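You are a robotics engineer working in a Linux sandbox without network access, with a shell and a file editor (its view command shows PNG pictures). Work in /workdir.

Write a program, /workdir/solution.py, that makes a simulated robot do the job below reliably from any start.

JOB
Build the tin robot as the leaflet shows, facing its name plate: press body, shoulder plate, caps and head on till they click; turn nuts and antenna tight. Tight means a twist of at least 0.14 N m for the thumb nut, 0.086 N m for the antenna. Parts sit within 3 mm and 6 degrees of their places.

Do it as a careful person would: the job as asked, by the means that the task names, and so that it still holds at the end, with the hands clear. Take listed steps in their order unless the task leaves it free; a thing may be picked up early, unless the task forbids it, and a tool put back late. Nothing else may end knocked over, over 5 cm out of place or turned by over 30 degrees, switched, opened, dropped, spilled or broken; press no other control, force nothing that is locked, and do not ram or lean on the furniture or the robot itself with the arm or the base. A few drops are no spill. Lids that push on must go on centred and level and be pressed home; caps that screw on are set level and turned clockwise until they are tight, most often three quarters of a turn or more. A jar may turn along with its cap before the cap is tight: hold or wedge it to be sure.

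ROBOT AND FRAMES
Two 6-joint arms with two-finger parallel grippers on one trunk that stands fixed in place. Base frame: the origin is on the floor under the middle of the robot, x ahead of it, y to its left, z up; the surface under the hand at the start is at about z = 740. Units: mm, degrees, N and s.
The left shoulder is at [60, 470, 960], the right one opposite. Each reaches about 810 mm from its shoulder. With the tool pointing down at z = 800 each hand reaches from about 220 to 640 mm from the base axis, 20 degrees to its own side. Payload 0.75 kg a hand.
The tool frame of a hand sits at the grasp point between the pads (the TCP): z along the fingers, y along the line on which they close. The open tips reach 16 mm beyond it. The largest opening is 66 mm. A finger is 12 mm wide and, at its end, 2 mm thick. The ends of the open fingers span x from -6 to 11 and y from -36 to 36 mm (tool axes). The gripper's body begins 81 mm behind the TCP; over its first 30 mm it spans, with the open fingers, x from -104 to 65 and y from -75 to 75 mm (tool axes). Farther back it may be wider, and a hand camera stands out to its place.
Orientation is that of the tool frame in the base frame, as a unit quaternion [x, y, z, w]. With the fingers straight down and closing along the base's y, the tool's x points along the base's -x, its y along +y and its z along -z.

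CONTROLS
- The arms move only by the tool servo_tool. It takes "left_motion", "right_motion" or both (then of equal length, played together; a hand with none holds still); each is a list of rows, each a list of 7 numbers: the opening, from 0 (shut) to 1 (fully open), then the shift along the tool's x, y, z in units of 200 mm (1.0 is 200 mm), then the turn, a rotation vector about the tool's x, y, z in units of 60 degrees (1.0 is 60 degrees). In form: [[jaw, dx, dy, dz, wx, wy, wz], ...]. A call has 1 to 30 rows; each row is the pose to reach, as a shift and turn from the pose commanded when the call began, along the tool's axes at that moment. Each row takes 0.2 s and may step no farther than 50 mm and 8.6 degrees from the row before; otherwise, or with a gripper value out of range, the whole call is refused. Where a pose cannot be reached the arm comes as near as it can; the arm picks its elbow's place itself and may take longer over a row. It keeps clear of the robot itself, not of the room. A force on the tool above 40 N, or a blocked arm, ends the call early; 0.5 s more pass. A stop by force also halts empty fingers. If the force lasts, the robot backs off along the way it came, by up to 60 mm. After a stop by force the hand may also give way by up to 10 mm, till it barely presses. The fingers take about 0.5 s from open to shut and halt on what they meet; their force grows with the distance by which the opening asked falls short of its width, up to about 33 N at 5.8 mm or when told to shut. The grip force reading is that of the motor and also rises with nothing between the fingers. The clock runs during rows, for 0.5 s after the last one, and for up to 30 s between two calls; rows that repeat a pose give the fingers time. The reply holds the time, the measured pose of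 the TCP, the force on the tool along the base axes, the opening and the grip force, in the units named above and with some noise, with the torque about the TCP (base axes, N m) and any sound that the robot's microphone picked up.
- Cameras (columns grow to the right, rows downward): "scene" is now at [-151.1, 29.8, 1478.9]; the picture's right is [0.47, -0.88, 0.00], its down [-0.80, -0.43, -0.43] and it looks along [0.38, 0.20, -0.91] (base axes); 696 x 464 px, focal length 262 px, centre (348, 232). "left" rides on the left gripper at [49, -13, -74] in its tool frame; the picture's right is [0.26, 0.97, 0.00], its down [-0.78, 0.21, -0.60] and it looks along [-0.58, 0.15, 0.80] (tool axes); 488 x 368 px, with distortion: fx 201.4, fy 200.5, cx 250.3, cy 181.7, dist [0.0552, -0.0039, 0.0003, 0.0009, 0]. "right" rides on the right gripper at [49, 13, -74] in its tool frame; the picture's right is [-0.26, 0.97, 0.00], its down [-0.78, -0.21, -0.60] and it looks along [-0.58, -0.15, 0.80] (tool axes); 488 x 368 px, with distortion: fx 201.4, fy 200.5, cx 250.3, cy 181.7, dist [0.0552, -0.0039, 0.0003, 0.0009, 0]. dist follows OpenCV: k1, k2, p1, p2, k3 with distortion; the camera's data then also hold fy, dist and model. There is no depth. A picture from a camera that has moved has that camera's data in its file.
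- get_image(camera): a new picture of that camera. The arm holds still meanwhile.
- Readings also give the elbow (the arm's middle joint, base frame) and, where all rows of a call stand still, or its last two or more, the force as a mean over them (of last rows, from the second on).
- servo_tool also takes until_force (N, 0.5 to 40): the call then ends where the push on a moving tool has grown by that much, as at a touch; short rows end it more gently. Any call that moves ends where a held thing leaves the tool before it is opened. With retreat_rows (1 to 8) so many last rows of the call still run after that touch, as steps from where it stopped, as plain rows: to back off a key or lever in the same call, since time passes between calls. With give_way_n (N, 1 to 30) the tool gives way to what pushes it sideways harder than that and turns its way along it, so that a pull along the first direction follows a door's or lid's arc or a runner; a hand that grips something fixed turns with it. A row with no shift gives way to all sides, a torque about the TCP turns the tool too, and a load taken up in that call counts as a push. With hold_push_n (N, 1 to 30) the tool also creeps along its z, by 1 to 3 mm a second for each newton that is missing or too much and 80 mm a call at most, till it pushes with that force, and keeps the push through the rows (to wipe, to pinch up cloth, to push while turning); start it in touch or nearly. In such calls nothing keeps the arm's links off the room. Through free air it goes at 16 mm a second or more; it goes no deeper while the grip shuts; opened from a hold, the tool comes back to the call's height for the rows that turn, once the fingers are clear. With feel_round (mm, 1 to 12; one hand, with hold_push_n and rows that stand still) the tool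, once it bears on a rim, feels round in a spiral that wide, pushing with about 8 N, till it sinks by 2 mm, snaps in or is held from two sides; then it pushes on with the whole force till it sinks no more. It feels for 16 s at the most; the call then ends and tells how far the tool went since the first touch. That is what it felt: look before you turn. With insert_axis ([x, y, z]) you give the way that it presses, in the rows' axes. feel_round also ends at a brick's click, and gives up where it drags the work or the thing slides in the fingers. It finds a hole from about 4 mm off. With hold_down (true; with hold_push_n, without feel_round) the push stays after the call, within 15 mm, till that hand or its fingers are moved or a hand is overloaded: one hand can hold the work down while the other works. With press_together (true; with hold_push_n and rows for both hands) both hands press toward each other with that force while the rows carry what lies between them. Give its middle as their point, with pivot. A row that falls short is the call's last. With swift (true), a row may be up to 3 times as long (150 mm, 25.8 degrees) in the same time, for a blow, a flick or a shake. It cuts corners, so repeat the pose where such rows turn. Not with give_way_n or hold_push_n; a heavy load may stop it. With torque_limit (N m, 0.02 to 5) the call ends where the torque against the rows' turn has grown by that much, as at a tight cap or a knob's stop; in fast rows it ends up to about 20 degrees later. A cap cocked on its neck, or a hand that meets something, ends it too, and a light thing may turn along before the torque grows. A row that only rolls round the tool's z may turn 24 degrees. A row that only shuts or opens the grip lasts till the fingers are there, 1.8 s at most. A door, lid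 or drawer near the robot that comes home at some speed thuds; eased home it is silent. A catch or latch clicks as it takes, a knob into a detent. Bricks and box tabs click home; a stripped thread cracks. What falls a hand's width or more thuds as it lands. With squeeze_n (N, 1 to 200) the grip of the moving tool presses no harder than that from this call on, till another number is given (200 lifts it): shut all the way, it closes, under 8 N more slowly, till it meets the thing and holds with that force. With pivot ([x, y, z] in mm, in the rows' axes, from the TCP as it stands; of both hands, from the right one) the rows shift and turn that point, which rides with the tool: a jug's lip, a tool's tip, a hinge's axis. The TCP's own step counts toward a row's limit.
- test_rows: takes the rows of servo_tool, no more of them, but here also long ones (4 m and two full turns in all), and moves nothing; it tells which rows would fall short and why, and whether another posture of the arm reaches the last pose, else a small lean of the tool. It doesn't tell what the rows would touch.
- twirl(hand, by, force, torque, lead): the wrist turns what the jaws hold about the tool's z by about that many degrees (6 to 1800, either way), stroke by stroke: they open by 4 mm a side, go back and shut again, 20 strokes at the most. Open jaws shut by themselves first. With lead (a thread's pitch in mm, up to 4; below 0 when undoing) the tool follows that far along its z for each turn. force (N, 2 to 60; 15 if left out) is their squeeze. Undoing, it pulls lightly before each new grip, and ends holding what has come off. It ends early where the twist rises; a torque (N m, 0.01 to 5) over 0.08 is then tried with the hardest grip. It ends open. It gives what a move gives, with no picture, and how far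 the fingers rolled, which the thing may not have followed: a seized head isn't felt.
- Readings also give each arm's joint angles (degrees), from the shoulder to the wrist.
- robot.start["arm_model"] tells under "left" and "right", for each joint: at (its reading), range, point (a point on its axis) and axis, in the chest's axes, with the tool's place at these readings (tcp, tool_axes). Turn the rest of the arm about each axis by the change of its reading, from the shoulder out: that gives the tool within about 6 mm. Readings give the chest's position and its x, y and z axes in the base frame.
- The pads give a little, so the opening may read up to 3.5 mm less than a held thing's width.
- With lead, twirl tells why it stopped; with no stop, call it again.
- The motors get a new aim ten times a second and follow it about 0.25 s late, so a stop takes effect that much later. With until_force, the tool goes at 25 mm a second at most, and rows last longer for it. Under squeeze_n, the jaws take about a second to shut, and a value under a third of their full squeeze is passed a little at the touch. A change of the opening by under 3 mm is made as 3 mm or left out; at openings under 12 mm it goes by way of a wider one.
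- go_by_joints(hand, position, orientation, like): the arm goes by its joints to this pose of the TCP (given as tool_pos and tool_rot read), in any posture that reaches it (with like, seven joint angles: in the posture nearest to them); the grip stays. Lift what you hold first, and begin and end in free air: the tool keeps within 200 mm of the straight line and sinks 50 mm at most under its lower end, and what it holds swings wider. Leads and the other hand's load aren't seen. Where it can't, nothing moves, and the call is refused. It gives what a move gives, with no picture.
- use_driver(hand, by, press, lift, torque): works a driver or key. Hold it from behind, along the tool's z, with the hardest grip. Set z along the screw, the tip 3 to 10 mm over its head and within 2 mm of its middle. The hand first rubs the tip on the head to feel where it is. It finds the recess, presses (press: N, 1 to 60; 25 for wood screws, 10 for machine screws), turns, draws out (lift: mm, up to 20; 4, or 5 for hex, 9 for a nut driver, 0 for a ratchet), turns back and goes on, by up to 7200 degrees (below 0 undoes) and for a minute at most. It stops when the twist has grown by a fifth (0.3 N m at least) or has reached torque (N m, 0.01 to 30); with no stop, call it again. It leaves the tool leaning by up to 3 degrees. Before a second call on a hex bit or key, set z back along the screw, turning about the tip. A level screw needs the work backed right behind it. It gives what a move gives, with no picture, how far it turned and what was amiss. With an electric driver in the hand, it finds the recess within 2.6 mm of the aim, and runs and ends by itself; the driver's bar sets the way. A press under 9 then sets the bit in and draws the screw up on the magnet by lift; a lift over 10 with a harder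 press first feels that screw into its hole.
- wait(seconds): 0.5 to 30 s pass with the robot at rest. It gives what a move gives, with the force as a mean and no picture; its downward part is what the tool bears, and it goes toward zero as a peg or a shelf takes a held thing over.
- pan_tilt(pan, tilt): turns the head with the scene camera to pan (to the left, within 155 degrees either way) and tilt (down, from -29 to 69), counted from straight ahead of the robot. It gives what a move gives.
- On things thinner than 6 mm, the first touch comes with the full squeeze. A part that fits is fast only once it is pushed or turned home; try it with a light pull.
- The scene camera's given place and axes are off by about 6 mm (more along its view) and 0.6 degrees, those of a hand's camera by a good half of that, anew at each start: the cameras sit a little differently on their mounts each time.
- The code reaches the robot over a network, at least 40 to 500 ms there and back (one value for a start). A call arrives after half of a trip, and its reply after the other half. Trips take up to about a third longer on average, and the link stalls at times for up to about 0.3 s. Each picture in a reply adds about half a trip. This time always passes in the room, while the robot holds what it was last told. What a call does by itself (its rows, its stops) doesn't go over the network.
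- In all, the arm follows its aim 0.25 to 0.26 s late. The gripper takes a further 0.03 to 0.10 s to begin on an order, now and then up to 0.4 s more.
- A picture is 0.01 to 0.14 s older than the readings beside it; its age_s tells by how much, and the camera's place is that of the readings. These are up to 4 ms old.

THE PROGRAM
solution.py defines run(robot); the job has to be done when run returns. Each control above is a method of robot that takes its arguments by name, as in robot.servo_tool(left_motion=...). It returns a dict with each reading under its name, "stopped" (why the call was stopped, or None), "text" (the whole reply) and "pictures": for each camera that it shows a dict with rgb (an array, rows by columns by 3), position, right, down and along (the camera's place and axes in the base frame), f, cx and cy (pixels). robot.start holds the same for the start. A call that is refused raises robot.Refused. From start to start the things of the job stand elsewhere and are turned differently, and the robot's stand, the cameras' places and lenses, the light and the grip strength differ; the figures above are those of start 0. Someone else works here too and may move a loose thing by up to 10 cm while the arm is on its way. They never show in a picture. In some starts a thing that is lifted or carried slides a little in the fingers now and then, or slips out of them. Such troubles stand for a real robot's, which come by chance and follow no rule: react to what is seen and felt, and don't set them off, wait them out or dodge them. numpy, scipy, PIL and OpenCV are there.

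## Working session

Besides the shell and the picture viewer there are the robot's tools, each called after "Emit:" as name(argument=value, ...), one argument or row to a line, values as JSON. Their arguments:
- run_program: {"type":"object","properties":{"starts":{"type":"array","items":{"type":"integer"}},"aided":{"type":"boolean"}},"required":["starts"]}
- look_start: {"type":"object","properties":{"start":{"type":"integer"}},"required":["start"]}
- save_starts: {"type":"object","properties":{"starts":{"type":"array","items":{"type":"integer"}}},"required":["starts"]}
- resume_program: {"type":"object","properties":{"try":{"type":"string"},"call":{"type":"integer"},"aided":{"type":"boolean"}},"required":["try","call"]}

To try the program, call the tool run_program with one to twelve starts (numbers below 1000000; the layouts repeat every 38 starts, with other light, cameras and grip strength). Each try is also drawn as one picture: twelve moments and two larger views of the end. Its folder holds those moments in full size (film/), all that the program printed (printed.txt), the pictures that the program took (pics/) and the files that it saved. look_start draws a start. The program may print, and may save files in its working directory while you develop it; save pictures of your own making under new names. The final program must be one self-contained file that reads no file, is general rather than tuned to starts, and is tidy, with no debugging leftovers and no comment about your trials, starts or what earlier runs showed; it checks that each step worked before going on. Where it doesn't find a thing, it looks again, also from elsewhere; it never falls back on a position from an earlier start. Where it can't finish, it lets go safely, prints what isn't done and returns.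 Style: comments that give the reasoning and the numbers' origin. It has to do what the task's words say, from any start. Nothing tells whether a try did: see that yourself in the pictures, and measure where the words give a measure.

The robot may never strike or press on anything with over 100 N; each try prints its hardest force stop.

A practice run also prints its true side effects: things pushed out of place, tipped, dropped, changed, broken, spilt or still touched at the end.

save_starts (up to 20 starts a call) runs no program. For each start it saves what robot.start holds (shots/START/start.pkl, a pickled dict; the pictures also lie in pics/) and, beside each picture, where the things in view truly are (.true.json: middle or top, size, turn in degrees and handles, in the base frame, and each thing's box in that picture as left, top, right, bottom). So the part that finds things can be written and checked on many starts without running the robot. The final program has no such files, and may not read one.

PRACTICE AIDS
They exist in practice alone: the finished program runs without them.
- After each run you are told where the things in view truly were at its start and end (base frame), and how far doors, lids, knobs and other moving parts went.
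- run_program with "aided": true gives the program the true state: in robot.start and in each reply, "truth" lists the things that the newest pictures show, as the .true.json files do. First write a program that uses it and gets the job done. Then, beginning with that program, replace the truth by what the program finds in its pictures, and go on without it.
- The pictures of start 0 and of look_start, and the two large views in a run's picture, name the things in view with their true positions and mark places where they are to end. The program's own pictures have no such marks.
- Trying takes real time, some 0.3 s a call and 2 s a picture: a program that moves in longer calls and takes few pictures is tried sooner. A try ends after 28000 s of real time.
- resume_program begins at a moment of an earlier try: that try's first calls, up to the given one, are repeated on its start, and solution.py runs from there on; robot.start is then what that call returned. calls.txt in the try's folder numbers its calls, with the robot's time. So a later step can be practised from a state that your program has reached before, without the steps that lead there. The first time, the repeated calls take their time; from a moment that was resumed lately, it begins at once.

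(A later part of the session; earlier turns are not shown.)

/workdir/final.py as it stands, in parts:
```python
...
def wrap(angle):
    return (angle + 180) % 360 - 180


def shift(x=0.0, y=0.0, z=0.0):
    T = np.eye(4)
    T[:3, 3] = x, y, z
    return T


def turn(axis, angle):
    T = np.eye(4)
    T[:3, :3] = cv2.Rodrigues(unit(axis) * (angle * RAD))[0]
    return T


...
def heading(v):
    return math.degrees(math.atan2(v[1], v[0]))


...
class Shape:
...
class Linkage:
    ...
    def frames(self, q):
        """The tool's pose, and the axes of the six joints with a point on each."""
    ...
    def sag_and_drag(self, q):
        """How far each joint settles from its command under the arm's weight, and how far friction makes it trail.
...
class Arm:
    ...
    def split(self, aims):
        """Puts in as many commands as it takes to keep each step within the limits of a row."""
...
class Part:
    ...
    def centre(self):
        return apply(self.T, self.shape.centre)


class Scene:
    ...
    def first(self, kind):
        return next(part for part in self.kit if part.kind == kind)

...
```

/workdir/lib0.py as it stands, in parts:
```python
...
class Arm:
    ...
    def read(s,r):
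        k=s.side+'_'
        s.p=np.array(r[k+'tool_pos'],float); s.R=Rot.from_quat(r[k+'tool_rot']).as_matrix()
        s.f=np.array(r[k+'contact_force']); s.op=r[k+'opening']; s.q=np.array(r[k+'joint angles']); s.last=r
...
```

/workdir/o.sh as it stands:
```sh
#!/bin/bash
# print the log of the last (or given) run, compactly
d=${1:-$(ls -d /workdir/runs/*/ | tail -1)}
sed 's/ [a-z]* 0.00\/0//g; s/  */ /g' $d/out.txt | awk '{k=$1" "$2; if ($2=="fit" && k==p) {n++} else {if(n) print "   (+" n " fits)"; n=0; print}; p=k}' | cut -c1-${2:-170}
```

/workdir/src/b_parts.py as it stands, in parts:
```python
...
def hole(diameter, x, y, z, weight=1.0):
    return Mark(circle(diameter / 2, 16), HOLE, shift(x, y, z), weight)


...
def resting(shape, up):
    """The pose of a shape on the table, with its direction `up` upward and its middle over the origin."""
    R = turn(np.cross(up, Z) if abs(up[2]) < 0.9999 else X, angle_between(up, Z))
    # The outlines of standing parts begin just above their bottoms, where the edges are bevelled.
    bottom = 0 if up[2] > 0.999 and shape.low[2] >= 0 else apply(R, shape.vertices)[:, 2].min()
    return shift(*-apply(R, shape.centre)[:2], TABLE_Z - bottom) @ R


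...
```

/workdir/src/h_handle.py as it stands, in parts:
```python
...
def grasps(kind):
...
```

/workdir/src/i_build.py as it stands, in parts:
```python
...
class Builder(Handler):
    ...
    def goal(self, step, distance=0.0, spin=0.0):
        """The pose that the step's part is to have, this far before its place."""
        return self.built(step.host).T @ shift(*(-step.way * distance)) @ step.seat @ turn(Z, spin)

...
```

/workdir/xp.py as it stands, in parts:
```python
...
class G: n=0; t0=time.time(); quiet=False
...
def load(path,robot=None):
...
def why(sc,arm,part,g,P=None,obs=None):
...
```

```bash
cd /workdir; ./o.sh runs/056_start13 190 | awk '/held motor/{f=1} f' | grep -v "^ *(+" | head -50
```

```text
468 CHECKPOINT held motor real 1312
470 fit l motor 0.76/113 body 0.78/115 stand 0.85/58 jump 1.8
470 in hand [-0.27 0.88 -0.2 -1.19 0.35 0.16] 35.00
474 fit lr motor 0.77/158 body 0.79/202 stand 0.84/123 leg 0.62/5 leg 0.70/6 hip 0.81/44 jump 2.3
474 in hand [-0.2 0.68 0.14 -1.23 0.19 -0.05] 35.00
474 lined up 50.28 [ 2.2 -1.18 0. 0.28 -0.28 -0.4 ] [0.25 0.23 0.35 0.36 0.46 0.34]
475 peck depth 3.6 push 2.0 [ 0.41 0.12 0. -0.07 0.18 0.08] [0. 0. 0.]
476 slid 20.40 19.64 [ 0.72 0.51 0. -0.08 0.1 0.34] 0.50
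478 peck depth 0.8 push 16.5 [-1.24 -0.01 0. -0.46 0.29 -0.07] [0. 0. 0.]
480 peck depth 0.9 push 16.8 [ 1.62 -1.34 0. -0.48 0.41 0.05] [0.62 0.01 0. ]
481 scrub 0.50 depth -0.1 push 4.7 [ 0.61 -2.27 0. -0.36 0.31 0.25] [-5. 6.3 4.7]
482 scrub 1.00 depth -0.0 push 2.3 [-0.77 -3.25 0. -0.36 0.43 0.24] [-3. 1.9 2.3]
483 scrub 1.50 depth -0.1 push -1.8 [ 0.66 -1.67 0. -0.37 0.4 0.27] [ 4.6 -4.2 -1.8]
484 scrub 2.00 depth -0.1 push 3.2 [ 0.47 -2.42 0. -0.67 0.38 1.29] [-3.6 4.7 3.2]
485 scrub 2.50 depth 0.0 push 3.8 [-1.43 -2.89 0. -0.19 0.18 1.96] [-6. 4.5 3.8]
486 scrub 3.00 depth 0.1 push 0.8 [ 1.49 -4.05 0. -0.69 0.47 1.64] [ 4.9 -5.3 0.8]
489 fit lr motor 0.77/123 body 0.80/264 stand 0.84/136 leg 0.59/5 leg 0.60/5 hip 0.81/54 jump 1.6
489 in hand [-0.25 0.49 0.43 -1.64 0.37 -0.11] 35.00
490 peck depth 0.4 push 11.9 [ 0.37 -1.19 0. -0.13 0.02 0.16] [0. 0. 0.]
492 peck depth 0.8 push 15.4 [-0.31 -0.32 0. -0.36 0.14 0.17] [-0.19 0.59 0. ]
493 scrub 0.50 depth -0.2 push 4.8 [-0.21 -1.69 0. -0.59 0.22 0.06] [-4.2 4.4 4.8]
494 scrub 1.00 depth -0.1 push 4.3 [-0.42 -2.48 0. -0.36 0.35 0.52] [-4.6 4.1 4.3]
495 scrub 1.50 depth -0.3 push 0.1 [ 0.74 -2.22 0. -0.48 0.23 0.63] [ 5. -3.9 0.1]
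496 scrub 2.00 depth 0.0 push 3.6 [ 1.63 -1.71 0. -0.61 0.3 1.34] [-3.5 5.3 3.6]
497 scrub 2.50 depth -0.2 push 5.6 [-0.95 -3.78 0. -0.26 0.32 2. ] [-5.4 4.7 5.6]
498 scrub 3.00 depth 0.0 push -0.4 [ 1.69 -3.14 0. -0.49 0.3 1.67] [ 4.9 -5.2 -0.4]
501 fit lr motor 0.73/146 body 0.78/267 stand 0.84/126 leg 0.53/5 leg 0.64/6 hip 0.83/44 jump 1.3
501 in hand [-0.02 0.46 0.54 -1.54 0.01 -0.12] 35.00
502 peck depth 0.3 push 9.0 [-0.06 -1.1 0. -0.03 0.06 -0.02] [0. 0. 0.]
504 peck depth 0.7 push 14.8 [-0.03 -0.2 0. -0.46 0.14 0.11] [0.03 0.55 0. ]
505 scrub 0.50 depth -0.0 push 3.6 [-0.92 -1.74 0. -0.62 0.36 -0. ] [-4.6 5.5 3.6]
506 scrub 1.00 depth -0.1 push 3.7 [-0.62 -2.95 0. -0.24 0.16 0.31] [-5.7 4.5 3.7]
507 scrub 1.50 depth -0.1 push 0.5 [ 0.85 -2.85 0. -0.73 0.58 0.58] [ 5.5 -4.5 0.5]
508 scrub 2.00 depth 0.1 push 2.2 [ 1.32 -1.94 0. -0.7 0.1 1.48] [-3.4 5.1 2.2]
509 scrub 2.50 depth -0.1 push 2.7 [-0.92 -3.59 0. -0.24 0.12 1.69] [-5.8 3.2 2.7]
510 scrub 3.00 depth -0.2 push -0.5 [ 1.4 -3.98 0. -0.4 0.55 1.6 ] [ 5.2 -4.8 -0.5]
513 fit lr motor 0.74/122 body 0.80/265 stand 0.84/130 leg 0.62/5 leg 0.66/6 hip 0.82/44 jump 0.9
513 in hand [ 0.04 0.2 0.77 -2.07 -0.07 -0.14] 35.00
513 CHECKPOINT TROUBLE the motor does not go in real 1569
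517 set down miss [ 0.47 0.77 0.06 -0.02 0.08 0.01] [0.5 0.5 5.1]
520 move motor left [ 0. 0. 30.] 180 0 0 [484.95 210.93 757.1 ] False
523 fit l motor 0.77/99 jump 0.2
524 grasp miss [ 0.19 -0.67 -0.68 0.01 -0.07 -0.14] [ 1.8 -0.6 1.9] [ 0.17 0.08 0.06 -0.06 -0.12 0.17]
527 fit l motor 0.80/112 jump 1.3
527 in hand [-0.06 0.74 -1.25 -0.63 0.06 -0.07] 35.00
527 CHECKPOINT held motor real 1600
529 fit l motor 0.76/112 body 0.79/111 stand 0.85/63 jump 1.5
529 in hand [-0.31 0.65 -1.55 -1.3 0.43 -0.21] 35.00
533 fit lr motor 0.78/162 body 0.80/200 stand 0.83/125 leg 0.67/6 leg 0.60/5 hip 0.82/46 jump 1.6
533 in hand [-0.3 0.51 -1.32 -1.39 0.38 -0.37] 35.00
```

```bash
cd /workdir; ./o.sh runs/056_start45 170 | awk '/held motor/{f=1} f' | grep -v "^ *(+\|scrub [12]" | head -42
```

```text
457 CHECKPOINT held motor real 1281
459 fit l motor 0.72/102 body 0.80/87 stand 0.86/33 hip 0.83/38 jump 4.9
459 in hand [ 0.27 0.9 -2.38 1.07 -0.47 -0.25] 35.20
463 fit lr motor 0.76/161 body 0.83/252 stand 0.86/65 leg 0.68/28 leg 0.66/29 hip 0.82/120 jump 3.4
463 in hand [-0.06 0.28 -4.45 1.71 0.06 -0.19] 35.20
463 lined up 46.08 [0.87 0.25 0. 0.44 0.34 0.03] [0.27 0.27 0.3 0.36 0.46 0.35]
464 peck depth 4.0 push 1.4 [ 0.41 0.27 0. 0.19 -0.07 -0.05] [0. 0. 0.]
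465 slid 20.40 20.51 [ 0.15 0.02 0. 0.05 -0.02 0.07] 2.41
466 peck depth 0.5 push 13.2 [ 0.55 0.41 0. 0.11 -0.31 -0.09] [0. 0. 0.]
467 peck depth 0.3 push 12.2 [-0.25 0.54 0. 0.07 0.08 -0.08] [-0.28 -0.21 0. ]
468 scrub 0.50 depth -0.1 push 0.5 [ 2.11 0.47 0. 0.11 -0.56 -0.09] [ 4.6 -3.7 0.5]
473 scrub 3.00 depth -0.0 push 4.0 [ 3.81 0.57 0. 0.04 -0.53 1.96] [-5. 4.5 4. ]
476 fit lr motor 0.76/106 body 0.83/272 stand 0.86/64 leg 0.69/26 leg 0.70/27 hip 0.81/126 jump 1.5
476 in hand [-0.08 0.07 -4.86 2.06 0.16 -0.16] 35.20
478 peck depth 0.9 push 16.6 [ 0.56 0.22 0. -0.01 -0.52 0.24] [0. 0. 0.]
480 peck depth 1.0 push 16.3 [ 0.39 0.17 0. 0.14 -0.21 0.09] [-0.28 -0.11 0. ]
481 scrub 0.50 depth -0.1 push 1.2 [ 1.44 0.02 0. 0.03 -0.92 -0.04] [ 5.2 -4.7 1.2]
486 scrub 3.00 depth 0.5 push 7.9 [-0.54 -1.06 0. 0.09 0.41 1.16] [-10.8 7.2 8. ]
489 fit lr motor 0.77/104 body 0.83/268 stand 0.86/68 leg 0.66/28 leg 0.71/29 hip 0.80/126 jump 2.0
489 in hand [-0.11 0.74 -4.53 3.33 0.27 -0.01] 35.20
490 peck depth 0.4 push 10.9 [ 0.57 -0.73 0. 0.01 -0.36 0.16] [0. 0. 0.]
492 peck depth 1.0 push 16.8 [ 0.69 0.85 0. 0. -0.62 0. ] [-0.29 0.37 0. ]
493 scrub 0.50 depth -0.5 push 0.4 [ 1.31 0.74 0. 0.11 -0.67 0.01] [ 5.4 -4.7 0.4]
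498 scrub 3.00 depth 0.5 push 7.2 [-0.29 -0.04 0. 0.06 0.23 1.18] [-11.4 7.3 7.3]
501 fit lr motor 0.77/102 body 0.83/268 stand 0.86/69 leg 0.66/29 leg 0.67/29 hip 0.79/127 jump 1.6
501 in hand [-0.07 1. -4.31 4.1 0.3 -0.04] 35.20
501 CHECKPOINT TROUBLE the motor does not go in real 1531
504 >> servo_tool stopped in row 24 (left hand): the held thing left the tool; the commanded pose is now the measured one
504 CHECKPOINT TROUBLE the left arm was stopped: stopped in row 24 (left hand): the held thing left the tool; the commanded pose is now the measured one real 1541
512 lead [398.6 384.39 752. ] 1 ['motor']
514 CHECKPOINT view real 1553
514 fit l stand 0.70/68 foot 0.78/83 foot 0.68/37 leg 0.66/35 leg 0.70/6 jump 1.2
514 blob 1662 [398. 382.] motor x- 97 g1253 q0.75 l0 | motor x- -82 g1246 q0.75 l0 | motor y+ 97 g1431 q0.73 l-15
514 fit l motor 0.76/52 jump 0.2
516 CHECKPOINT view real 1558
516 fit l rack 0.85/30 key 0.60/12 jump 1.1
516 blob 1818 [399. 382.] motor x- 100 g1627 q0.77 l13 | motor x- -79 g1613 q0.76 l-13 | motor x- 5 g1584 q0.72 l-51
516 fit l motor 0.57/66 jump 0.5
518 CHECKPOINT view real 1566
518 fit l body 0.84/73 hip 0.85/24 leg 0.18/1 jump 0.7
518 blob 1337 [399. 382.] motor x- 7 g1339 q0.80 l0 | motor x- -172 g1339 q0.80 l0 | motor x- -97 g1128 q0.66 l-125
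518 fit l motor 0.66/48 jump 0.3
```

```bash
cd /workdir; python - <<'E'
import cv2,numpy as np
im=[cv2.imread('runs/056_start'+f) for f in ('13/ov_0474l.jpg','13/ov_0489l.jpg','45/ov_0463l.jpg','45/ov_0476l.jpg')]
im=[cv2.resize(i[200:736,200:876],(676,536)) for i in im]
cv2.imwrite('v/a.png',np.vstack([np.hstack(im[:2]),np.hstack(im[2:])]))
E
for d in runs/05[0-4]_start* runs/056_start21; do echo $d $(awk '/held motor/{f=1} /done motor/{f=0} f' $d/out.txt | grep "peck\|scrub 0.5" | sed 's/  */ /g' | cut -d' ' -f2,4,6 | tr '\n' ';') $(grep "move motor" $d/out.txt | tail -1 | sed 's/  */ /g' | cut -c15-50); done | cut -c1-200
```

```text
runs/050_start1
runs/050_start17
runs/050_start2
runs/050_start25
runs/051_start0 peck 4.4 2.6;peck 4.4 0.8; left [ 0. 0. 30.] 0 0 [380.1 468.54
runs/051_start1 peck 4.2 1.7;peck 1.4 14.5;peck 1.4 14.5;scrub depth push; left [ 0. 0. 30.] 180 0 [572.64 561
runs/051_start2
runs/051_start3 peck 5.1 1.2;peck 4.3 1.3; left [ 0. 0. 30.] 0 0 [442.27 322.5
runs/052_start1
runs/053_start1
runs/054_start1 peck 4.3 1.3;peck 1.3 12.5;peck 1.1 15.5;scrub depth push; left [ 0. 0. 30.] 180 0 [572.55 564
runs/054_start2
runs/054_start3 peck 4.1 2.3;peck 0.8 15.8;peck 1.3 15.7;scrub depth push; left [ 0. 0. 30.] 0 0 [499.55 330.6
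runs/054_start5 peck 4.3 1.6;peck 4.1 1.5; left [ 0. 0. 30.] 180 0 [326.83 528
runs/056_start21 peck 4.7 0.9;peck 0.9 15.2;peck 5.3 0.5; left [ 0. 0. 30.] 180 0 0 [377.98 3
```

View /workdir/v/a.png

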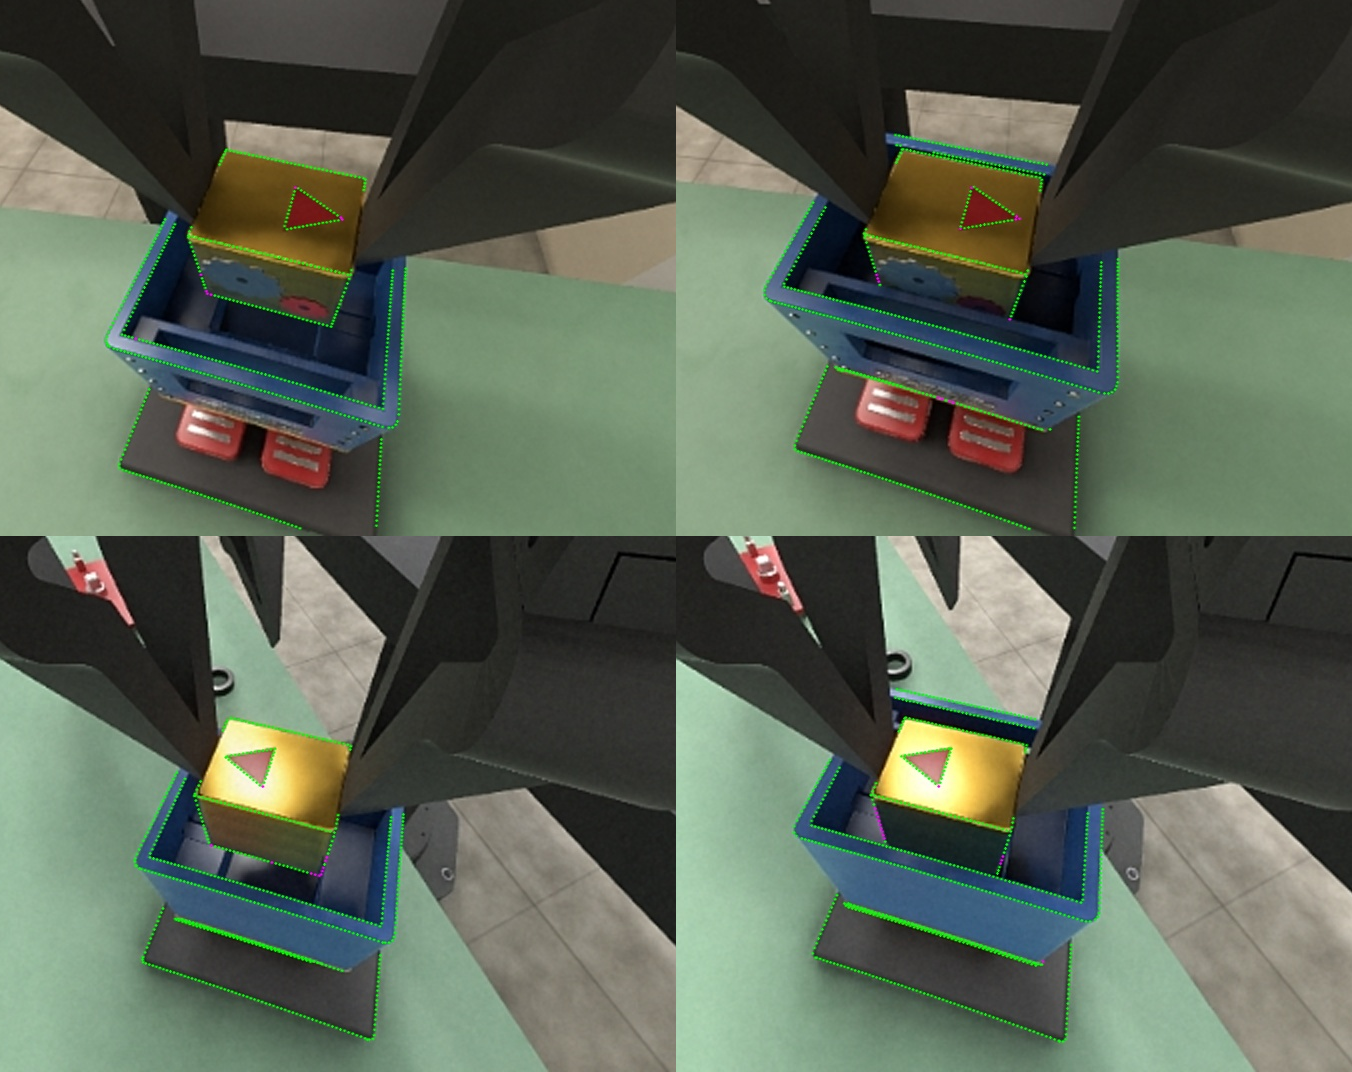

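```bash
cd /workdir; for d in runs/04[0-9]_start* runs/05[0-6]_start*; do awk '/held motor/{f=1} /held key/{f=0} f' $d/out.txt 2>/dev/null| grep -B1 -A3 "  slid -1.50\|   truth" | grep "in place\|truth\|placed motor\|slid -1" | sed 's/  */ /g' | cut -d' ' -f2- | tr '\n' ';' | cut -c1-260 | sed "s|^|$(basename $d) |" ; done | grep -v "^$"; cat > t7.py <<'E'
from xp import *
G.quiet=True
for run in ('056_start13/ck_513.pkl','056_start45/ck_501.pkl'):
    sc=load(run); a=sc.left; step=sc.steps[8]
    T,ax,pt=a.linkage.frames(a.q); J=np.cross(ax,T[:3,3]-pt).T*RAD
    C=J@np.diag(a.GIVE)@J.T/RAD/1000; R=sc.goal(step)[:3,:3]; C=R.T@C@R
    print(a.q,'\nC',C,'\nK',np.linalg.inv(C),'\ndeadband mm',R.T@J*a.linkage.sag_and_drag(a.q)[1])
E
python t7.py
```

```text
051_start0 slid -1.50 0.06 [-0.44 -0.35 0. -0.17 0.03 0.06] 4.61;in place 0.44 [-0.17 0.54 0. 1.21 -0.11 0.24];truth [[0.3, 9.9, 111.9, 0.0, 0.0, 0.0]];
051_start1 slid -1.50 -0.80 [-1.28 -0.93 0. -0.2 -0.02 -0.13] 6.20;in place -0.66 [-0.68 0.62 0. 0.19 -0.28 -0.07];truth [[-0.6, 9.5, 111.9, 0.0, 0.0, 0.0]];
051_start3 slid -1.50 -0.60 [-0.53 0.32 0. -0.01 0.32 -0.25] 8.80;in place -0.28 [ 0.59 -0.13 0. 0.31 0.26 -0.19];truth [[1.2, 10.1, 111.9, 0.0, 0.0, 1.0]];
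054_start1 slid -1.50 -0.61 [-1.29 -0.83 0. -0.16 0.21 0.03] 5.40;truth [[-0.9, 10.3, 111.9, 0.0, 0.0, 0.0]];
054_start3 slid -1.50 0.19 [ 0.45 1.81 0. -0.05 0.16 0.27] 6.60;in place 0.23 [ 0.58 0.55 0. -0.85 0.06 0.08];truth [[0.3, 10.8, 111.9, 0.0, 0.0, 0.0]];
054_start5 slid -1.50 -0.53 [ 0.46 0.47 0. -0.03 -0.09 0.3 ] 9.11;in place 0.03 [ 0.24 -0.59 0. -1.55 0.25 0.03];truth [[1.3, 9.9, 111.9, 0.0, 0.0, 0.0]];
056_start21 slid -1.50 -0.52 [-1.35 0.22 0. -0.12 -0.01 0.06] 5.50;in place -0.21 [-0.65 -0.08 0. -0.51 0.1 0.07];truth [[0.2, 9.5, 111.9, 0.0, 0.0, -1.0]];
[  41.5    13.78   99.91   -2.31   67.08 -148.39] 
C [[ 0.85 -0.06 -0.13]
 [-0.06  0.78 -0.21]
 [-0.13 -0.21  0.56]] 
K [[1.24 0.2  0.35]
 [0.2  1.46 0.6 ]
 [0.35 0.6  2.09]] 
deadband mm [[-1.99  0.34  1.58 -0.45  0.2   0.  ]
 [ 1.3   0.49  2.31  0.31  0.29 -0.  ]
 [-0.   -5.5  -2.37 -0.02  0.01  0.  ]]
[ 36.33  11.61 102.35   6.48  64.38 -94.4 ] 
C [[ 0.74  0.02  0.27]
 [ 0.02  0.87 -0.03]
 [ 0.27 -0.03  0.57]] 
K [[ 1.65 -0.07 -0.79]
 [-0.07  1.16  0.08]
 [-0.79  0.08  2.12]] 
deadband mm [[-0.   -0.5  -2.78  0.05 -0.35  0.  ]
 [-2.37 -0.02 -0.14 -0.53 -0.03 -0.  ]
 [-0.   -5.4  -2.46  0.05 -0.01  0.  ]]
```

```bash
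cd /workdir; for d in runs/05[1-6]_start*; do awk '/CHECKPOINT held/{k=$4} / peck /{p=$4} / scrub /{n++; last=$0; if($3=="0.50") first=$0; if ($5>1.5) print FILENAME,k,"r",$3,"d",$5}' $d/out.txt | sed 's|runs/||; s|/out.txt||' ; done | tr '\n' ';' | cut -c1-1500; echo; python - <<'E'
import glob,re,collections
st=collections.defaultdict(list)
for f in sorted(glob.glob('/workdir/runs/05[1-6]_start*/out.txt')):
    k=None; prev=True
    for l in open(f):
        m=re.search(r'CHECKPOINT held (\w+)',l)
        if m: k=m.group(1); prev=True
        m=re.search(r'peck depth (\S+)',l)
        if m:
            ok=float(m.group(1))>2.3
            if prev: st[k].append(ok)
            prev=ok
        m=re.search(r'scrub \S+ depth (\S+)',l)
        if m: prev=float(m.group(1))>1.5
print({k:'%d/%d'%(sum(v),len(v)) for k,v in st.items()})
E
```

```text
051_start0 leg r 0.50 d 1.6;051_start0 arm r 1.00 d 3.5;051_start1 nut r 0.50 d 5.0;051_start1 motor r 0.50 d 4.9;054_start1 motor r 0.50 d 2.6;054_start1 shoulder r 2.00 d 3.4;054_start1 arm r 2.00 d 3.8;054_start1 crown r 2.00 d 3.0;054_start2 foot r 3.00 d 5.8;054_start3 motor r 1.50 d 3.9;054_start3 arm r 1.50 d 4.3;054_start3 cap r 2.00 d 3.2;054_start3 ring r 1.00 d 1.8;054_start5 foot r 1.50 d 4.0;054_start5 foot r 1.50 d 3.8;054_start5 arm r 2.00 d 3.5;054_start5 ring r 1.50 d 3.5;056_start13 foot r 3.00 d 3.1;056_start13 foot r 0.50 d 4.9;056_start13 nut r 0.50 d 4.2;056_start21 nut r 1.50 d 3.5;

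{'foot': '62/72', 'leg': '37/42', 'hip': '16/18', 'nut': '14/18', 'body': '8/9', 'motor': '15/24', 'key': '16/18', 'shoulder': '4/5', 'arm': '13/20', 'cap': '6/10', 'ring': '5/8', 'head': '4/4', 'crown': '1/4', 'antenna': '3/4'}
```

```bash
cd /workdir; grep -h -A24 "feel_round" runs/*/log.txt | grep "^#\|felt\|sank\|stopped" | grep -A1 feel_round | cut -c1-230 | head -14; echo ---40; ./o.sh runs/056_start40 170 | awk '/done leg/{f=1} f' | grep -v "^ *(+" | head -24
```

```text
#138 servo_tool {'left_motion': 1, 'hold_push_n': 8, 'feel_round': 5}
#146 servo_tool {'left_motion': 1, 'hold_push_n': 8, 'feel_round': 5}
---40
167 CHECKPOINT done leg real 410
167 truth [[-21.8, 4.8, 31.8, -0.0, -0.0, -98.0]]
168 move leg left [ 0. 0. 36.] 60 -50 0 [671.1 46.87 763.26] [513.62 221.21 741.58]
170 fit l leg 0.65/97 jump 1.2
171 grasp miss [-1.38 -3.31 -1.07 0.04 -0.28 0.46] [-9.9 7.5 3. ] [ 0.21 0.01 0.08 -0.12 -0.13 0.3 ]
174 fit l leg 0.50/78 jump 2.5
174 in hand [ 6.23 -2.2 -0.58 0.55 -1.76 0.99] 21.30
176 fit l leg 0.57/91 jump 3.3
176 in hand [ 9.99 -3.31 -3.25 0.8 -1.47 2.74] 21.30
177 set down miss [ 0.51 1.28 2.25 -0.47 -0.06 0.06] [0.2 0.2 1.8]
179 move leg left [ 0. 0. 36.] 315 0 0 [512.76 222.64 763.25] False
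181 fit l leg 0.70/61 jump 0.5
183 fit l leg 0.62/67 jump 0.2
184 grasp miss [ 0.07 0.07 0.22 0.17 -0.23 0.17] [ 0.1 -0.9 1.7] [ 0.19 -0.03 0.17 -0.06 -0.25 0.19]
187 fit l leg 0.61/71 jump 0.6
187 in hand [-0.18 -0.1 0.99 0.14 -0.19 0.02] 22.40
187 CHECKPOINT held leg real 456
188 >> servo_tool stopped in row 7 (left hand): the held thing left the tool; the commanded pose is now the measured one
188 CHECKPOINT TROUBLE the left arm was stopped: stopped in row 7 (left hand): the held thing left the tool; the commanded pose is now the measured one real 460
195 lead [495.69 152.56 752. ] 1 ['leg']
197 CHECKPOINT view real 473
197 fit l rack 0.83/84 key 0.52/23 panel 0.80/44 motor 0.73/50 nut 0.84/20 jump 0.7
197 blob 886 [495. 160.] leg y+ -135 g1013 q0.62 l234 | antenna y+ 53 g469 q0.82 l-234 | antenna y+ -135 g400 q0.78 l-242
197 fit l leg 0.49/50 jump 0.2
```

```bash
cd /workdir; ls runs/056_start21/ck_* | sort -t_ -k3 -n | tail -9 | tr '\n' ' '; n=$(grep "TROUBLE no hand" runs/056_start21/out.txt | head -1 | cut -d' ' -f1); cat > t7.py <<E
from xp import *
G.quiet=True
sc=load('056_start21/ck_$n.pkl')
b=sc.first('ring'); print(b.centre,[(p.kind,p.centre.round()) for p in sc.parts if p.host is None],sc.fixtures[1][0][:3,3],heading(sc.fixtures[1][0][:3,0]))
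for a in sc.arms:
  f=heading(b.centre-a.linkage.shoulder)
  for g in grasps('ring'):
    T=b.T@g.H
    if 40<=abs(g.tilt)<=55 and abs(wrap(heading(T[:3,2])-f))<20:
        w=why(sc,a,b,g)
        if w!='ik': print(a.side,g.spin,g.tilt,w)
E
python t7.py
```

```text
runs/056_start21/ck_699.pkl runs/056_start21/ck_700.pkl runs/056_start21/ck_703.pkl runs/056_start21/ck_706.pkl runs/056_start21/ck_709.pkl runs/056_start21/ck_712.pkl runs/056_start21/ck_715.pkl runs/056_start21/ck_718.pkl runs/056_start21/ck_721.pkl [652.83  88.61 745.4 ] [('stand', array([387., 240., 791.])), ('rack', array([643., 355., 753.])), ('ring', array([653.,  89., 745.])), ('head', array([434.,  10., 761.])), ('crown', array([ 403., -201.,  745.])), ('antenna', array([515.,  29., 747.]))] [718.59 334.47 740.  ] -5.029845295130829
left 45 -50 low 2.6 self 11.2 shoulder -21.0 arm -17.1 cap -20.4 fix 20.8 tab 12.5
left 45 -40 low 2.6 self 11.2 shoulder -4.2 arm 0.1 cap -4.7 fix 20.3 tab 17.5
left 45 -55 low 2.6 self 11.2 body 1.4 key -2.4 shoulder -25.4 arm -24.8 cap -24.9 fix 21.1 tab 3.2
left 45 -45 low 2.6 self 11.2 shoulder -13.5 arm -8.4 cap -12.7 fix 20.5 tab 15.7
left 60 -40 low 2.6 self 11.2 shoulder -9.6 arm -3.9 cap -8.9 fix 23.7 tab 17.5
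left 60 -45 low 2.6 self 11.2 shoulder -18.3 arm -11.6 cap -19.2 fix 23.7 tab 15.7
left 75 -50 low 2.6 self 11.2 shoulder -7.5 arm -22.1 cap -5.0 fix 29.3 tab 12.5
left 75 -40 low 2.6 self 11.2 shoulder -2.7 arm -7.2 cap -0.1 fix 29.1 tab 17.5
left 75 -55 low 2.6 self 11.2 body -3.3 shoulder -16.5 arm -33.3 cap -6.6 fix 29.6 tab 3.2
left 75 -45 low 2.6 self 11.2 shoulder -2.6 arm -11.5 cap -1.9 fix 29.1 tab 15.7
left 225 40 low 2.5 self 11.2 shoulder -8.5 arm -4.0 cap -8.9 fix 20.1 tab 12.9
left 225 50 low 2.5 self 11.2 key 5.4 shoulder -25.0 arm -21.8 cap -24.1 fix 20.3 tab -12.6
left 225 45 low 2.5 self 11.2 shoulder -17.1 arm -12.9 cap -17.0 fix 20.2 tab 0.3
left 225 55 ik2
left 240 45 low 2.5 self 11.2 shoulder -22.7 arm -15.7 cap -23.2 fix 23.1 tab 0.3
left 255 40 low 2.5 self 11.2 shoulder -3.2 arm -9.6 cap 0.8 fix 28.3 tab 12.9
left 255 50 low 2.5 self 11.2 body 2.3 shoulder -11.9 arm -26.9 cap -4.8 fix 28.6 tab -12.6
left 255 45 low 2.5 self 11.2 shoulder -4.3 arm -16.4 cap -2.0 fix 28.4 tab 0.3
left 255 55 low 2.5 self 11.2 body -7.1 panel 4.6 shoulder -21.7 arm -36.7 cap -4.8 fix 29.0 tab -25.6
```

```bash
cd /workdir; grep "leg y\|fit [lr] leg" runs/056_start40/out.txt | awk '$1>195' | sed 's/  */ /g' | cut -c1-75 | head -14; python - <<'E'
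import cv2,numpy as np,glob
fs=[f for f in sorted(glob.glob('runs/056_start40/ov_0*')) if 197<=int(f[-9:-5])<=210][:6]; print(fs)
im=[cv2.resize(cv2.imread(f)[60:560,200:776],(460,400)) for f in fs]
cv2.imwrite('v/a.png',np.vstack([np.hstack(im[:3]),np.hstack(im[3:6])]))
E
sed -n '/^class Sighting/,/^def best_shift/p' src/c_vision.py
```

```text
197 blob 886 [495. 160.] leg y+ -135 g1013 q0.62 l234 | antenna y+ 53 g469 
197 fit l leg 0.49/50 jump 0.2
197 blob 476 [441. 200.] leg y+ 129 g648 q0.86 l79 | leg y+ 31 g619 q0.70 l
199 blob 819 [498. 160.] leg y+ -127 g888 q0.57 l88 | antenna y+ 61 g461 q0
199 fit l leg 0.49/49 jump 0.4
203 blob 1818 [433. 197.] leg y+ 128 g1784 q0.80 l99
205 blob 627 [714. 210.] leg y+ 5 g796 q1.00 l197 | leg z+ 0 g529 q0.99 l-1
208 blob 787 [494. 158.] antenna y+ -118 g395 q0.75 l14 | antenna y+ 36 g33
214 blob 903 [495. 160.] leg y+ -132 g887 q0.55 l61 | antenna y+ 35 g464 q0
214 fit l leg 0.48/50 jump 0.1
214 blob 483 [441. 200.] leg y+ 129 g658 q0.85 l44 | leg y+ 37 g639 q0.78 l
216 blob 809 [498. 160.] leg y+ 49 g838 q0.52 l38 | antenna y+ 62 g446 q0.8
216 fit l leg 0.55/49 jump 0.1
220 blob 2056 [432. 197.] leg y+ 132 g2030 q0.73 l99
['runs/056_start40/ov_0197l.jpg', 'runs/056_start40/ov_0199l.jpg', 'runs/056_start40/ov_0201l.jpg', 'runs/056_start40/ov_0203l.jpg', 'runs/056_start40/ov_0205l.jpg', 'runs/056_start40/ov_0208l.jpg']
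class Sighting:
    """A shape in a picture. The chain leads from the camera to the shape. With weight 0 it only hides others."""

    def __init__(self, picture, shape, chain, weight=1.0):
        self.picture, self.shape, self.chain, self.weight = picture, shape, chain, weight
        self.points = np.zeros((0, 3))
        self.support = self.seen = 0.0

    def place(self):
        self.T = follow(self.chain)[0]
        self.eye = inv(self.T)[:3, 3]
        centre = apply(self.T, self.shape.centre)
        self.way, self.cone = unit(centre), math.asin(min(self.shape.radius / np.linalg.norm(centre), 1))

    def may_cover(self, other):
        return self.cone > 1.5 or self.way @ other.way > math.cos(min(self.cone + other.cone + 0.03, math.pi))

    def cast(self, rays, margin=0.0):
        return self.shape.cast(self.eye, rays @ self.T[:3, :3], margin)

    def lay_points(self, others, spacing):
        """Spreads points along the edges that the camera can see, with the colours to expect on both sides."""
        picture, shape = self.picture, self.shape
        weights = shape.edge_weights(self.eye)
        edges = np.flatnonzero(weights)
        ends = apply(self.T, shape.ends[edges])
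        ahead = ends[..., 2].min(1) > 10
        edges, ends = edges[ahead], picture.project(ends[ahead])
        lengths = np.linalg.norm(ends[:, 1] - ends[:, 0], axis=1) + 1e-9
        marks = np.arange(spacing / 2, lengths.sum(), spacing)
        k = np.searchsorted(np.cumsum(lengths), marks)
        along = 1 - (np.cumsum(lengths)[k] - marks) / lengths[k]
        edges = edges[k]
        ways = shape.ends[edges, 1] - shape.ends[edges, 0]
        points = shape.ends[edges, 0] + along[:, None] * ways
        P = apply(self.T, points)
        uv = picture.project(P)
        tangents = picture.project(apply(self.T, points + 0.01 * ways)) - uv
        normals = tangents[:, ::-1] * [1, -1] / (np.linalg.norm(tangents, axis=1, keepdims=True) + 1e-12)
        inward = picture.project(apply(self.T, shape.middles[edges])) - uv
        normals *= np.where((normals * inward).sum(1) > 0, -1, 1)[:, None]
        distance = np.linalg.norm(P, axis=1)
        rays = np.concatenate([picture.rays(uv + d * normals) for d in (-1.5, 1.5)])
        depth, colour = np.full(len(rays), np.inf), np.full(len(rays), TABLE)
        keep = picture.inside(uv)
        for other in others:
            d, c = other.cast(rays)
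            colour[d < depth] = c[d < depth]
            depth = np.minimum(depth, d)
            # A finger's outline is less sure than a part's, so points keep 1 mm clear of it.
            margin = 1.0 if other.shape.solid_colours[0] == FINGER and other is not self else -0.15
            keep &= other.cast(P / distance[:, None], margin)[0] > distance - 0.3
        depth, colour = depth.reshape(2, -1), colour.reshape(2, -1)
        # Next to the outline of something nearer, the picture's edge would be that thing's.
        keep &= (depth > distance - 8).all(0) | (colour == shape.colours[edges]).all(0) & (depth > distance - 25).all(0)
        keep &= colour[1] != FINGER
        self.inner = np.where(shape.printed[edges] | np.isinf(depth[0]), shape.colours[edges], colour[0])[keep]
        self.outer = colour[1][keep]
        self.edges, self.along = edges[keep], along[keep]
        self.points, self.uv, self.normals = points[keep], uv[keep], normals[keep]
        self.weights = weights[self.edges] * self.weight * spacing / 3

    def find_edges(self, reach):
        """Looks across each point for the three likeliest edges: strong ones that part the right colours."""
        if not len(self.points):
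            return
        steps = np.arange(-reach - 2, reach + 2.1, 0.5)
        across = self.uv[:, None] + steps[:, None] * self.normals[:, None]
        beside = (self.normals[:, ::-1] * [1, -1])[:, None]
        rgb = sum(sample(self.picture.rgb, across + d * beside) for d in (-1, 0, 1)) / 3
        slope = np.linalg.norm(rgb[:, 5:-3] - rgb[:, 3:-5] + rgb[:, 6:-2] - rgb[:, 2:-6], axis=2) / 3
        inner, outer = (self.picture.look_up(c, across) for c in (self.inner, self.outer))
        parts = np.maximum(inner[:, :-8] - inner[:, 8:], 0) + np.maximum(outer[:, 8:] - outer[:, :-8], 0)
        # Where no table shows beyond an outline, the background is unknown and only the inner colour can tell.
        unknown = (self.outer == TABLE) & (outer[:, len(steps) // 2:].max(1) < 0.5)
        parts += 0.55 * inner[:, :-8] * unknown[:, None]
        fits = np.where((self.inner == self.outer)[:, None], 0.1 + 0.3 * (inner[:, :-8] + inner[:, 8:]),
                        0.1 + 0.9 * np.minimum(parts, 1))
        score = slope ** 2 / (slope ** 2 + 10 ** 2) * fits
        before, at, after = slope[:, :-2], slope[:, 1:-1], slope[:, 2:]
        score = score[:, 1:-1] * (at >= before) * (at > after) * (0.5 + 0.5 * at / (at.max(1, keepdims=True) + 1e-6))
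        offsets = steps[5:-5] + 0.25 * (before - after) / np.minimum(before - 2 * at + after, -1e-6)
        best = np.argsort(-score, axis=1)[:, :3]
        self.scores = np.take_along_axis(score, best, 1)
        self.offsets = np.where(self.scores > 0, np.take_along_axis(offsets, best, 1), 0)

    def pull(self, width):
        """The normal equations for a step in the camera's frame; edges beyond `width` pixels fade out."""
        T, slopes = follow(self.chain)
        P = apply(T, self.points)
        gaps = self.offsets - ((self.picture.project(P) - self.uv) * self.normals).sum(1)[:, None]
        odds = self.scores * np.exp(-0.5 * (gaps / width) ** 2)
        shares = odds / (odds.sum(1, keepdims=True) + 0.15)
        n = self.normals * self.picture.f / P[:, 2:]
        g = np.c_[n, -(n * P[:, :2]).sum(1) / P[:, 2]]
        # The last three columns stand for errors that all points share: a swollen outline and a small shift.
        J = np.c_[g, np.cross(P, g) * RAD, np.full(len(P), SWELL), self.normals * SLIDE]
        w = self.weights / max(EDGE_NOISE, 0.5 * width) ** 2
        self.shares = shares.sum(1)
        self.gaps = (shares * gaps).sum(1) / (self.shares + 1e-9)
        self.seen = self.weights.sum() / self.weight
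        self.support = (self.weights * self.shares).sum() / self.weights.sum()
        H, b = (J.T * (w * self.shares)) @ J, J.T @ (w * self.shares * self.gaps)
        shared = H[:6, 6:] @ np.linalg.inv(H[6:, 6:] + np.eye(3))
        return H[:6, :6] - shared @ H[6:, :6], b[:6] - shared @ b[6:], slopes


def lay_out(sightings, spacing):
    for s in sightings:
        s.place()
    active = [s for s in sightings if s.weight]
    for s in active:
        s.lay_points([o for o in sightings if o.picture is s.picture and o.may_cover(s)], spacing)
    return [s for s in active if len(s.points)]


class Belief:
    """A set of guesses with their joint covariance: a Kalman filter whose measurements are pictures."""

    def __init__(self, *pairs):
        self.slots, self.cov = {}, np.zeros((0, 0))
        for guess, spread in pairs:
            self.add(guess, spread)

    def add(self, guess, spread):
        self.slots[guess] = len(self.cov) + np.arange(len(spread))
        self.cov = np.pad(self.cov, (0, len(spread)))
        self.loosen(guess, spread)
        return guess

    def drop(self, guess):
        gone = self.slots.pop(guess, None)
        if gone is not None:
            self.cov = np.delete(np.delete(self.cov, gone, 0), gone, 1)
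            self.slots = {g: k - len(gone) * (k[0] > gone[0]) for g, k in self.slots.items()}

    def loosen(self, guess, spread, keep=1.0):
        """Scales what is known of the guess by `keep` and adds fresh doubt."""
        k = self.slots[guess]
        self.cov[k] *= np.reshape(keep, (-1, 1))
        self.cov[:, k] *= keep
        self.cov[k, k] += np.square(spread) + 1e-8

    def rows(self, slopes):
        S = np.zeros((6, len(self.cov)))
        for guess, slope in slopes:
            if guess in self.slots:
                S[:, self.slots[guess]] += slope
        return S

    def doubt(self, chain):
        """The covariance of a chain's product, as a step in its last frame."""
        T, slopes = follow(chain)
        S = adjoint(inv(T)) @ self.rows(slopes)
        return S @ self.cov @ S.T

    def save(self):
        return {g: g.value for g in self.slots}, dict(self.slots), self.cov.copy()

    def restore(self, saved):
        for guess, value in saved[0].items():
            guess.value = value
        self.slots, self.cov = dict(saved[1]), saved[2].copy()

    def fit(self, sightings, reaches):
        """Moves the guesses to fit the pictures, searching `reaches` pixels wide in turn.

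        Returns how far they moved, in standard deviations."""
        before, firmness = {g: g.value for g in self.slots}, np.linalg.inv(self.cov)
        for reach in reaches:
            active = lay_out(sightings, 4 if reach > 4 else 2.5)
            for s in active:
                s.find_edges(reach)
            for width in np.geomspace(0.5 * reach, max(0.2 * reach, 0.9), 4):
                away = np.concatenate([g.away_from(value) for g, value in before.items()])
                H, b = firmness.copy(), -firmness @ away
                for s in active:
                    own_H, own_b, slopes = s.pull(width)
                    S = self.rows(slopes)
                    H += S.T @ own_H @ S
                    b += S.T @ own_b
                step = np.linalg.solve(H, b)
                for guess, k in self.slots.items():
                    guess.move(step[k])
        self.cov = np.linalg.inv(H)
        self.cov = (self.cov + self.cov.T) / 2
        return math.sqrt((away + step) @ firmness @ (away + step))

    def pin(self, chain, T, spread):
        """Takes it as measured that the chain's product is T, to within the spread."""
        now, slopes = follow(chain)
        S = adjoint(inv(now)) @ self.rows(slopes)
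        gain = self.cov @ S.T @ np.linalg.inv(S @ self.cov @ S.T + np.diag(np.square(spread)))
        step = gain @ to_step(inv(now) @ T)
        for guess, k in self.slots.items():
            guess.move(step[k])
        self.cov = self.cov - gain @ S @ self.cov


def best_shift(sightings, reach, step=2):
```

View /workdir/v/a.png

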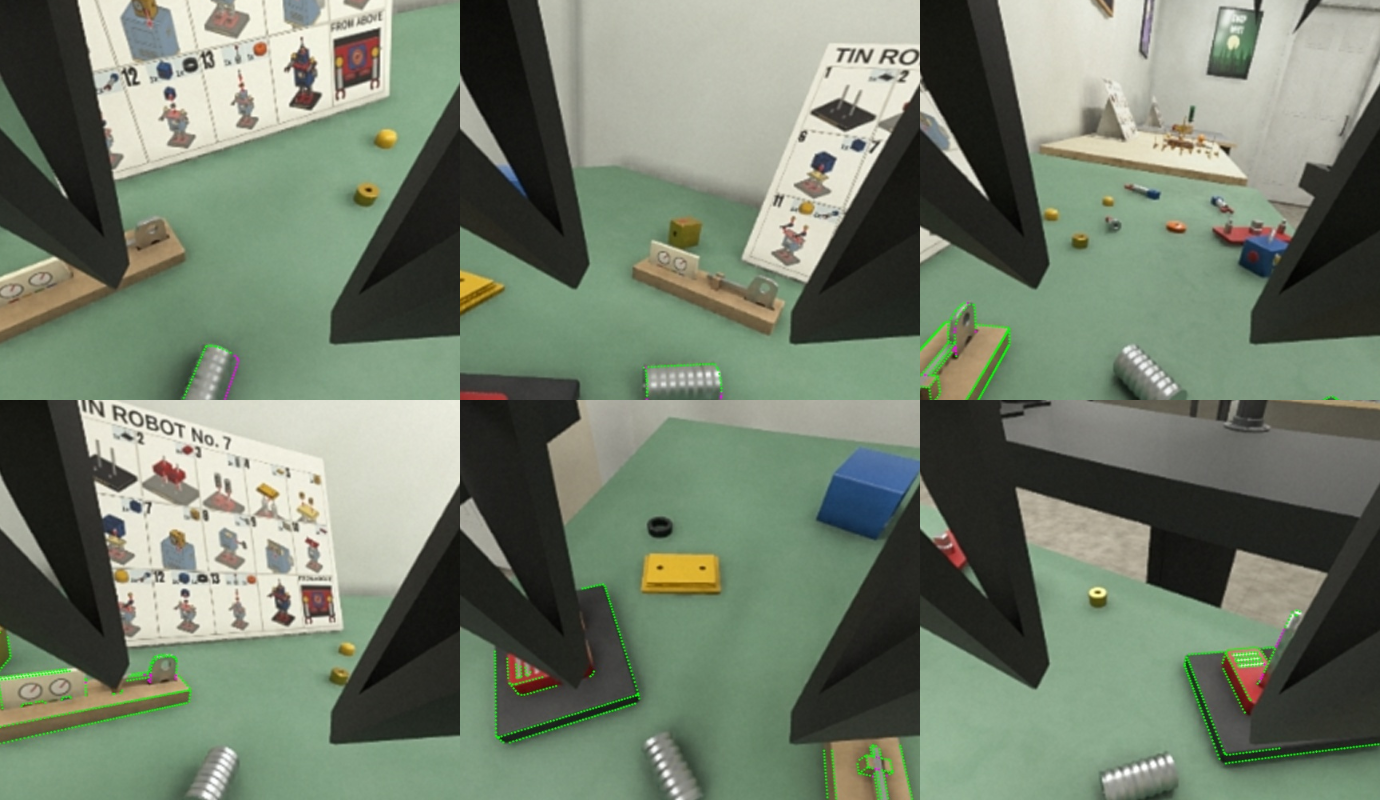

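```bash
cd /workdir; python - <<'E'
import glob,re,collections,numpy as np
st=collections.defaultdict(list)
for f in glob.glob('/workdir/runs/05[1-6]_start*/out.txt'):
    L=open(f).read().split('\n')
    for l,n in zip(L,L[1:]):
        m=re.search(r'fit \w+ (\w+) (\S+)/(\d+)',l)
        if m and int(m.group(3))>12 and ('grasp miss' in n or 'in hand' in n or 'found' in n): st[m.group(1)].append(float(m.group(2)))
print(' | '.join('%s %s'%(k,np.percentile(v,[3,20,50]).round(2)) for k,v in st.items()))
E
cat > t7.py <<'E'
from xp import *
G.quiet=True
T0=shift(493,154,740)@turn(Z,48)
for d,z1 in ((24,46),(23,46),(22,46),(21,46),(22,45)):
    SHAPES['leg']=Shape(rod(d,0.5,z1,STEEL,crease=1),hole(6.7,0,0,z1)); o=[]
    for n in (197,199,201,203,205,208,214,216):
        sc=load('056_start40/ck_%d.pkl'%n); leg=[p for p in sc.kit if p.kind=='leg' and not p.guess][0]
        sc.fit([sc.left],sc.parts,(8,4,2))
        sc.lay(leg,T0@resting(leg.shape,Y),4,6); f=sc.fit([sc.left],[leg],(8,4,2),20)[leg]; o.append('%.2f %d'%(f,heading(leg.T[:3,2])))
    print(d,z1,o,leg.centre)
E
python t7.py
```

```text
hip [0.74 0.77 0.78] | body [0.66 0.77 0.8 ] | key [0.43 0.63 0.67] | motor [0.66 0.74 0.77] | foot [0.72 0.79 0.82] | nut [0.37 0.59 0.79] | stand [0.54 0.62 0.67] | arm [0.47 0.69 0.73] | crown [0.79 0.81 0.83] | antenna [0.61 0.67 0.7 ] | shoulder [0.62 0.65 0.7 ] | cap [0.82 0.84 0.85] | ring [0.46 0.63 0.7 ] | leg [0.62 0.68 0.73] | head [0.72 0.75 0.79] | panel [0.75 0.78 0.81]
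24 46 ['0.00 -42', '0.00 -42', '0.00 -41', '0.00 -41', '0.00 -42', '0.00 -41', '0.00 -42', '0.00 -42'] [ 549.04  193.35 1491.61]
23 46 ['0.00 -42', '0.00 -42', '0.00 -41', '0.00 -41', '0.00 -42', '0.00 -41', '0.00 -42', '0.00 -42'] [ 548.95  193.31 1491.12]
22 46 ['0.00 -42', '0.00 -42', '0.00 -41', '0.00 -41', '0.00 -42', '0.00 -41', '0.00 -42', '0.00 -42'] [ 548.92  193.3  1490.62]
21 46 ['0.00 -42', '0.00 -42', '0.00 -41', '0.00 -41', '0.00 -42', '0.00 -41', '0.00 -42', '0.00 -42'] [ 548.87  193.29 1490.12]
22 45 ['0.00 -42', '0.00 -42', '0.00 -41', '0.00 -41', '0.00 -42', '0.00 -41', '0.00 -42', '0.00 -42'] [ 548.9   193.27 1490.62]
```

```bash
cd /workdir; sed -i 's/T0=shift(493,154,740)@turn(Z,48)/T0=shift(493,154)@turn(Z,-132)/' t7.py; python t7.py
```

```text
24 46 ['0.50 136', '0.52 137', '0.47 133', '0.50 138', '0.48 138', '0.59 138', '0.49 137', '0.54 137'] [491.94 156.37 751.94]
23 46 ['0.51 137', '0.52 137', '0.51 139', '0.42 138', '0.50 138', '0.52 144', '0.51 137', '0.54 138'] [493.63 157.54 751.46]
22 46 ['0.56 138', '0.58 137', '0.53 138', '0.37 138', '0.47 137', '0.57 138', '0.29 138', '0.59 137'] [494.26 157.62 750.96]
21 46 ['0.43 139', '0.56 137', '0.47 133', '0.45 137', '0.54 138', '0.59 137', '0.40 138', '0.58 137'] [494.61 157.83 750.47]
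22 45 ['0.37 138', '0.55 137', '0.47 136', '0.41 136', '0.49 136', '0.55 137', '0.26 138', '0.58 138'] [494.97 157.12 751.  ]
```

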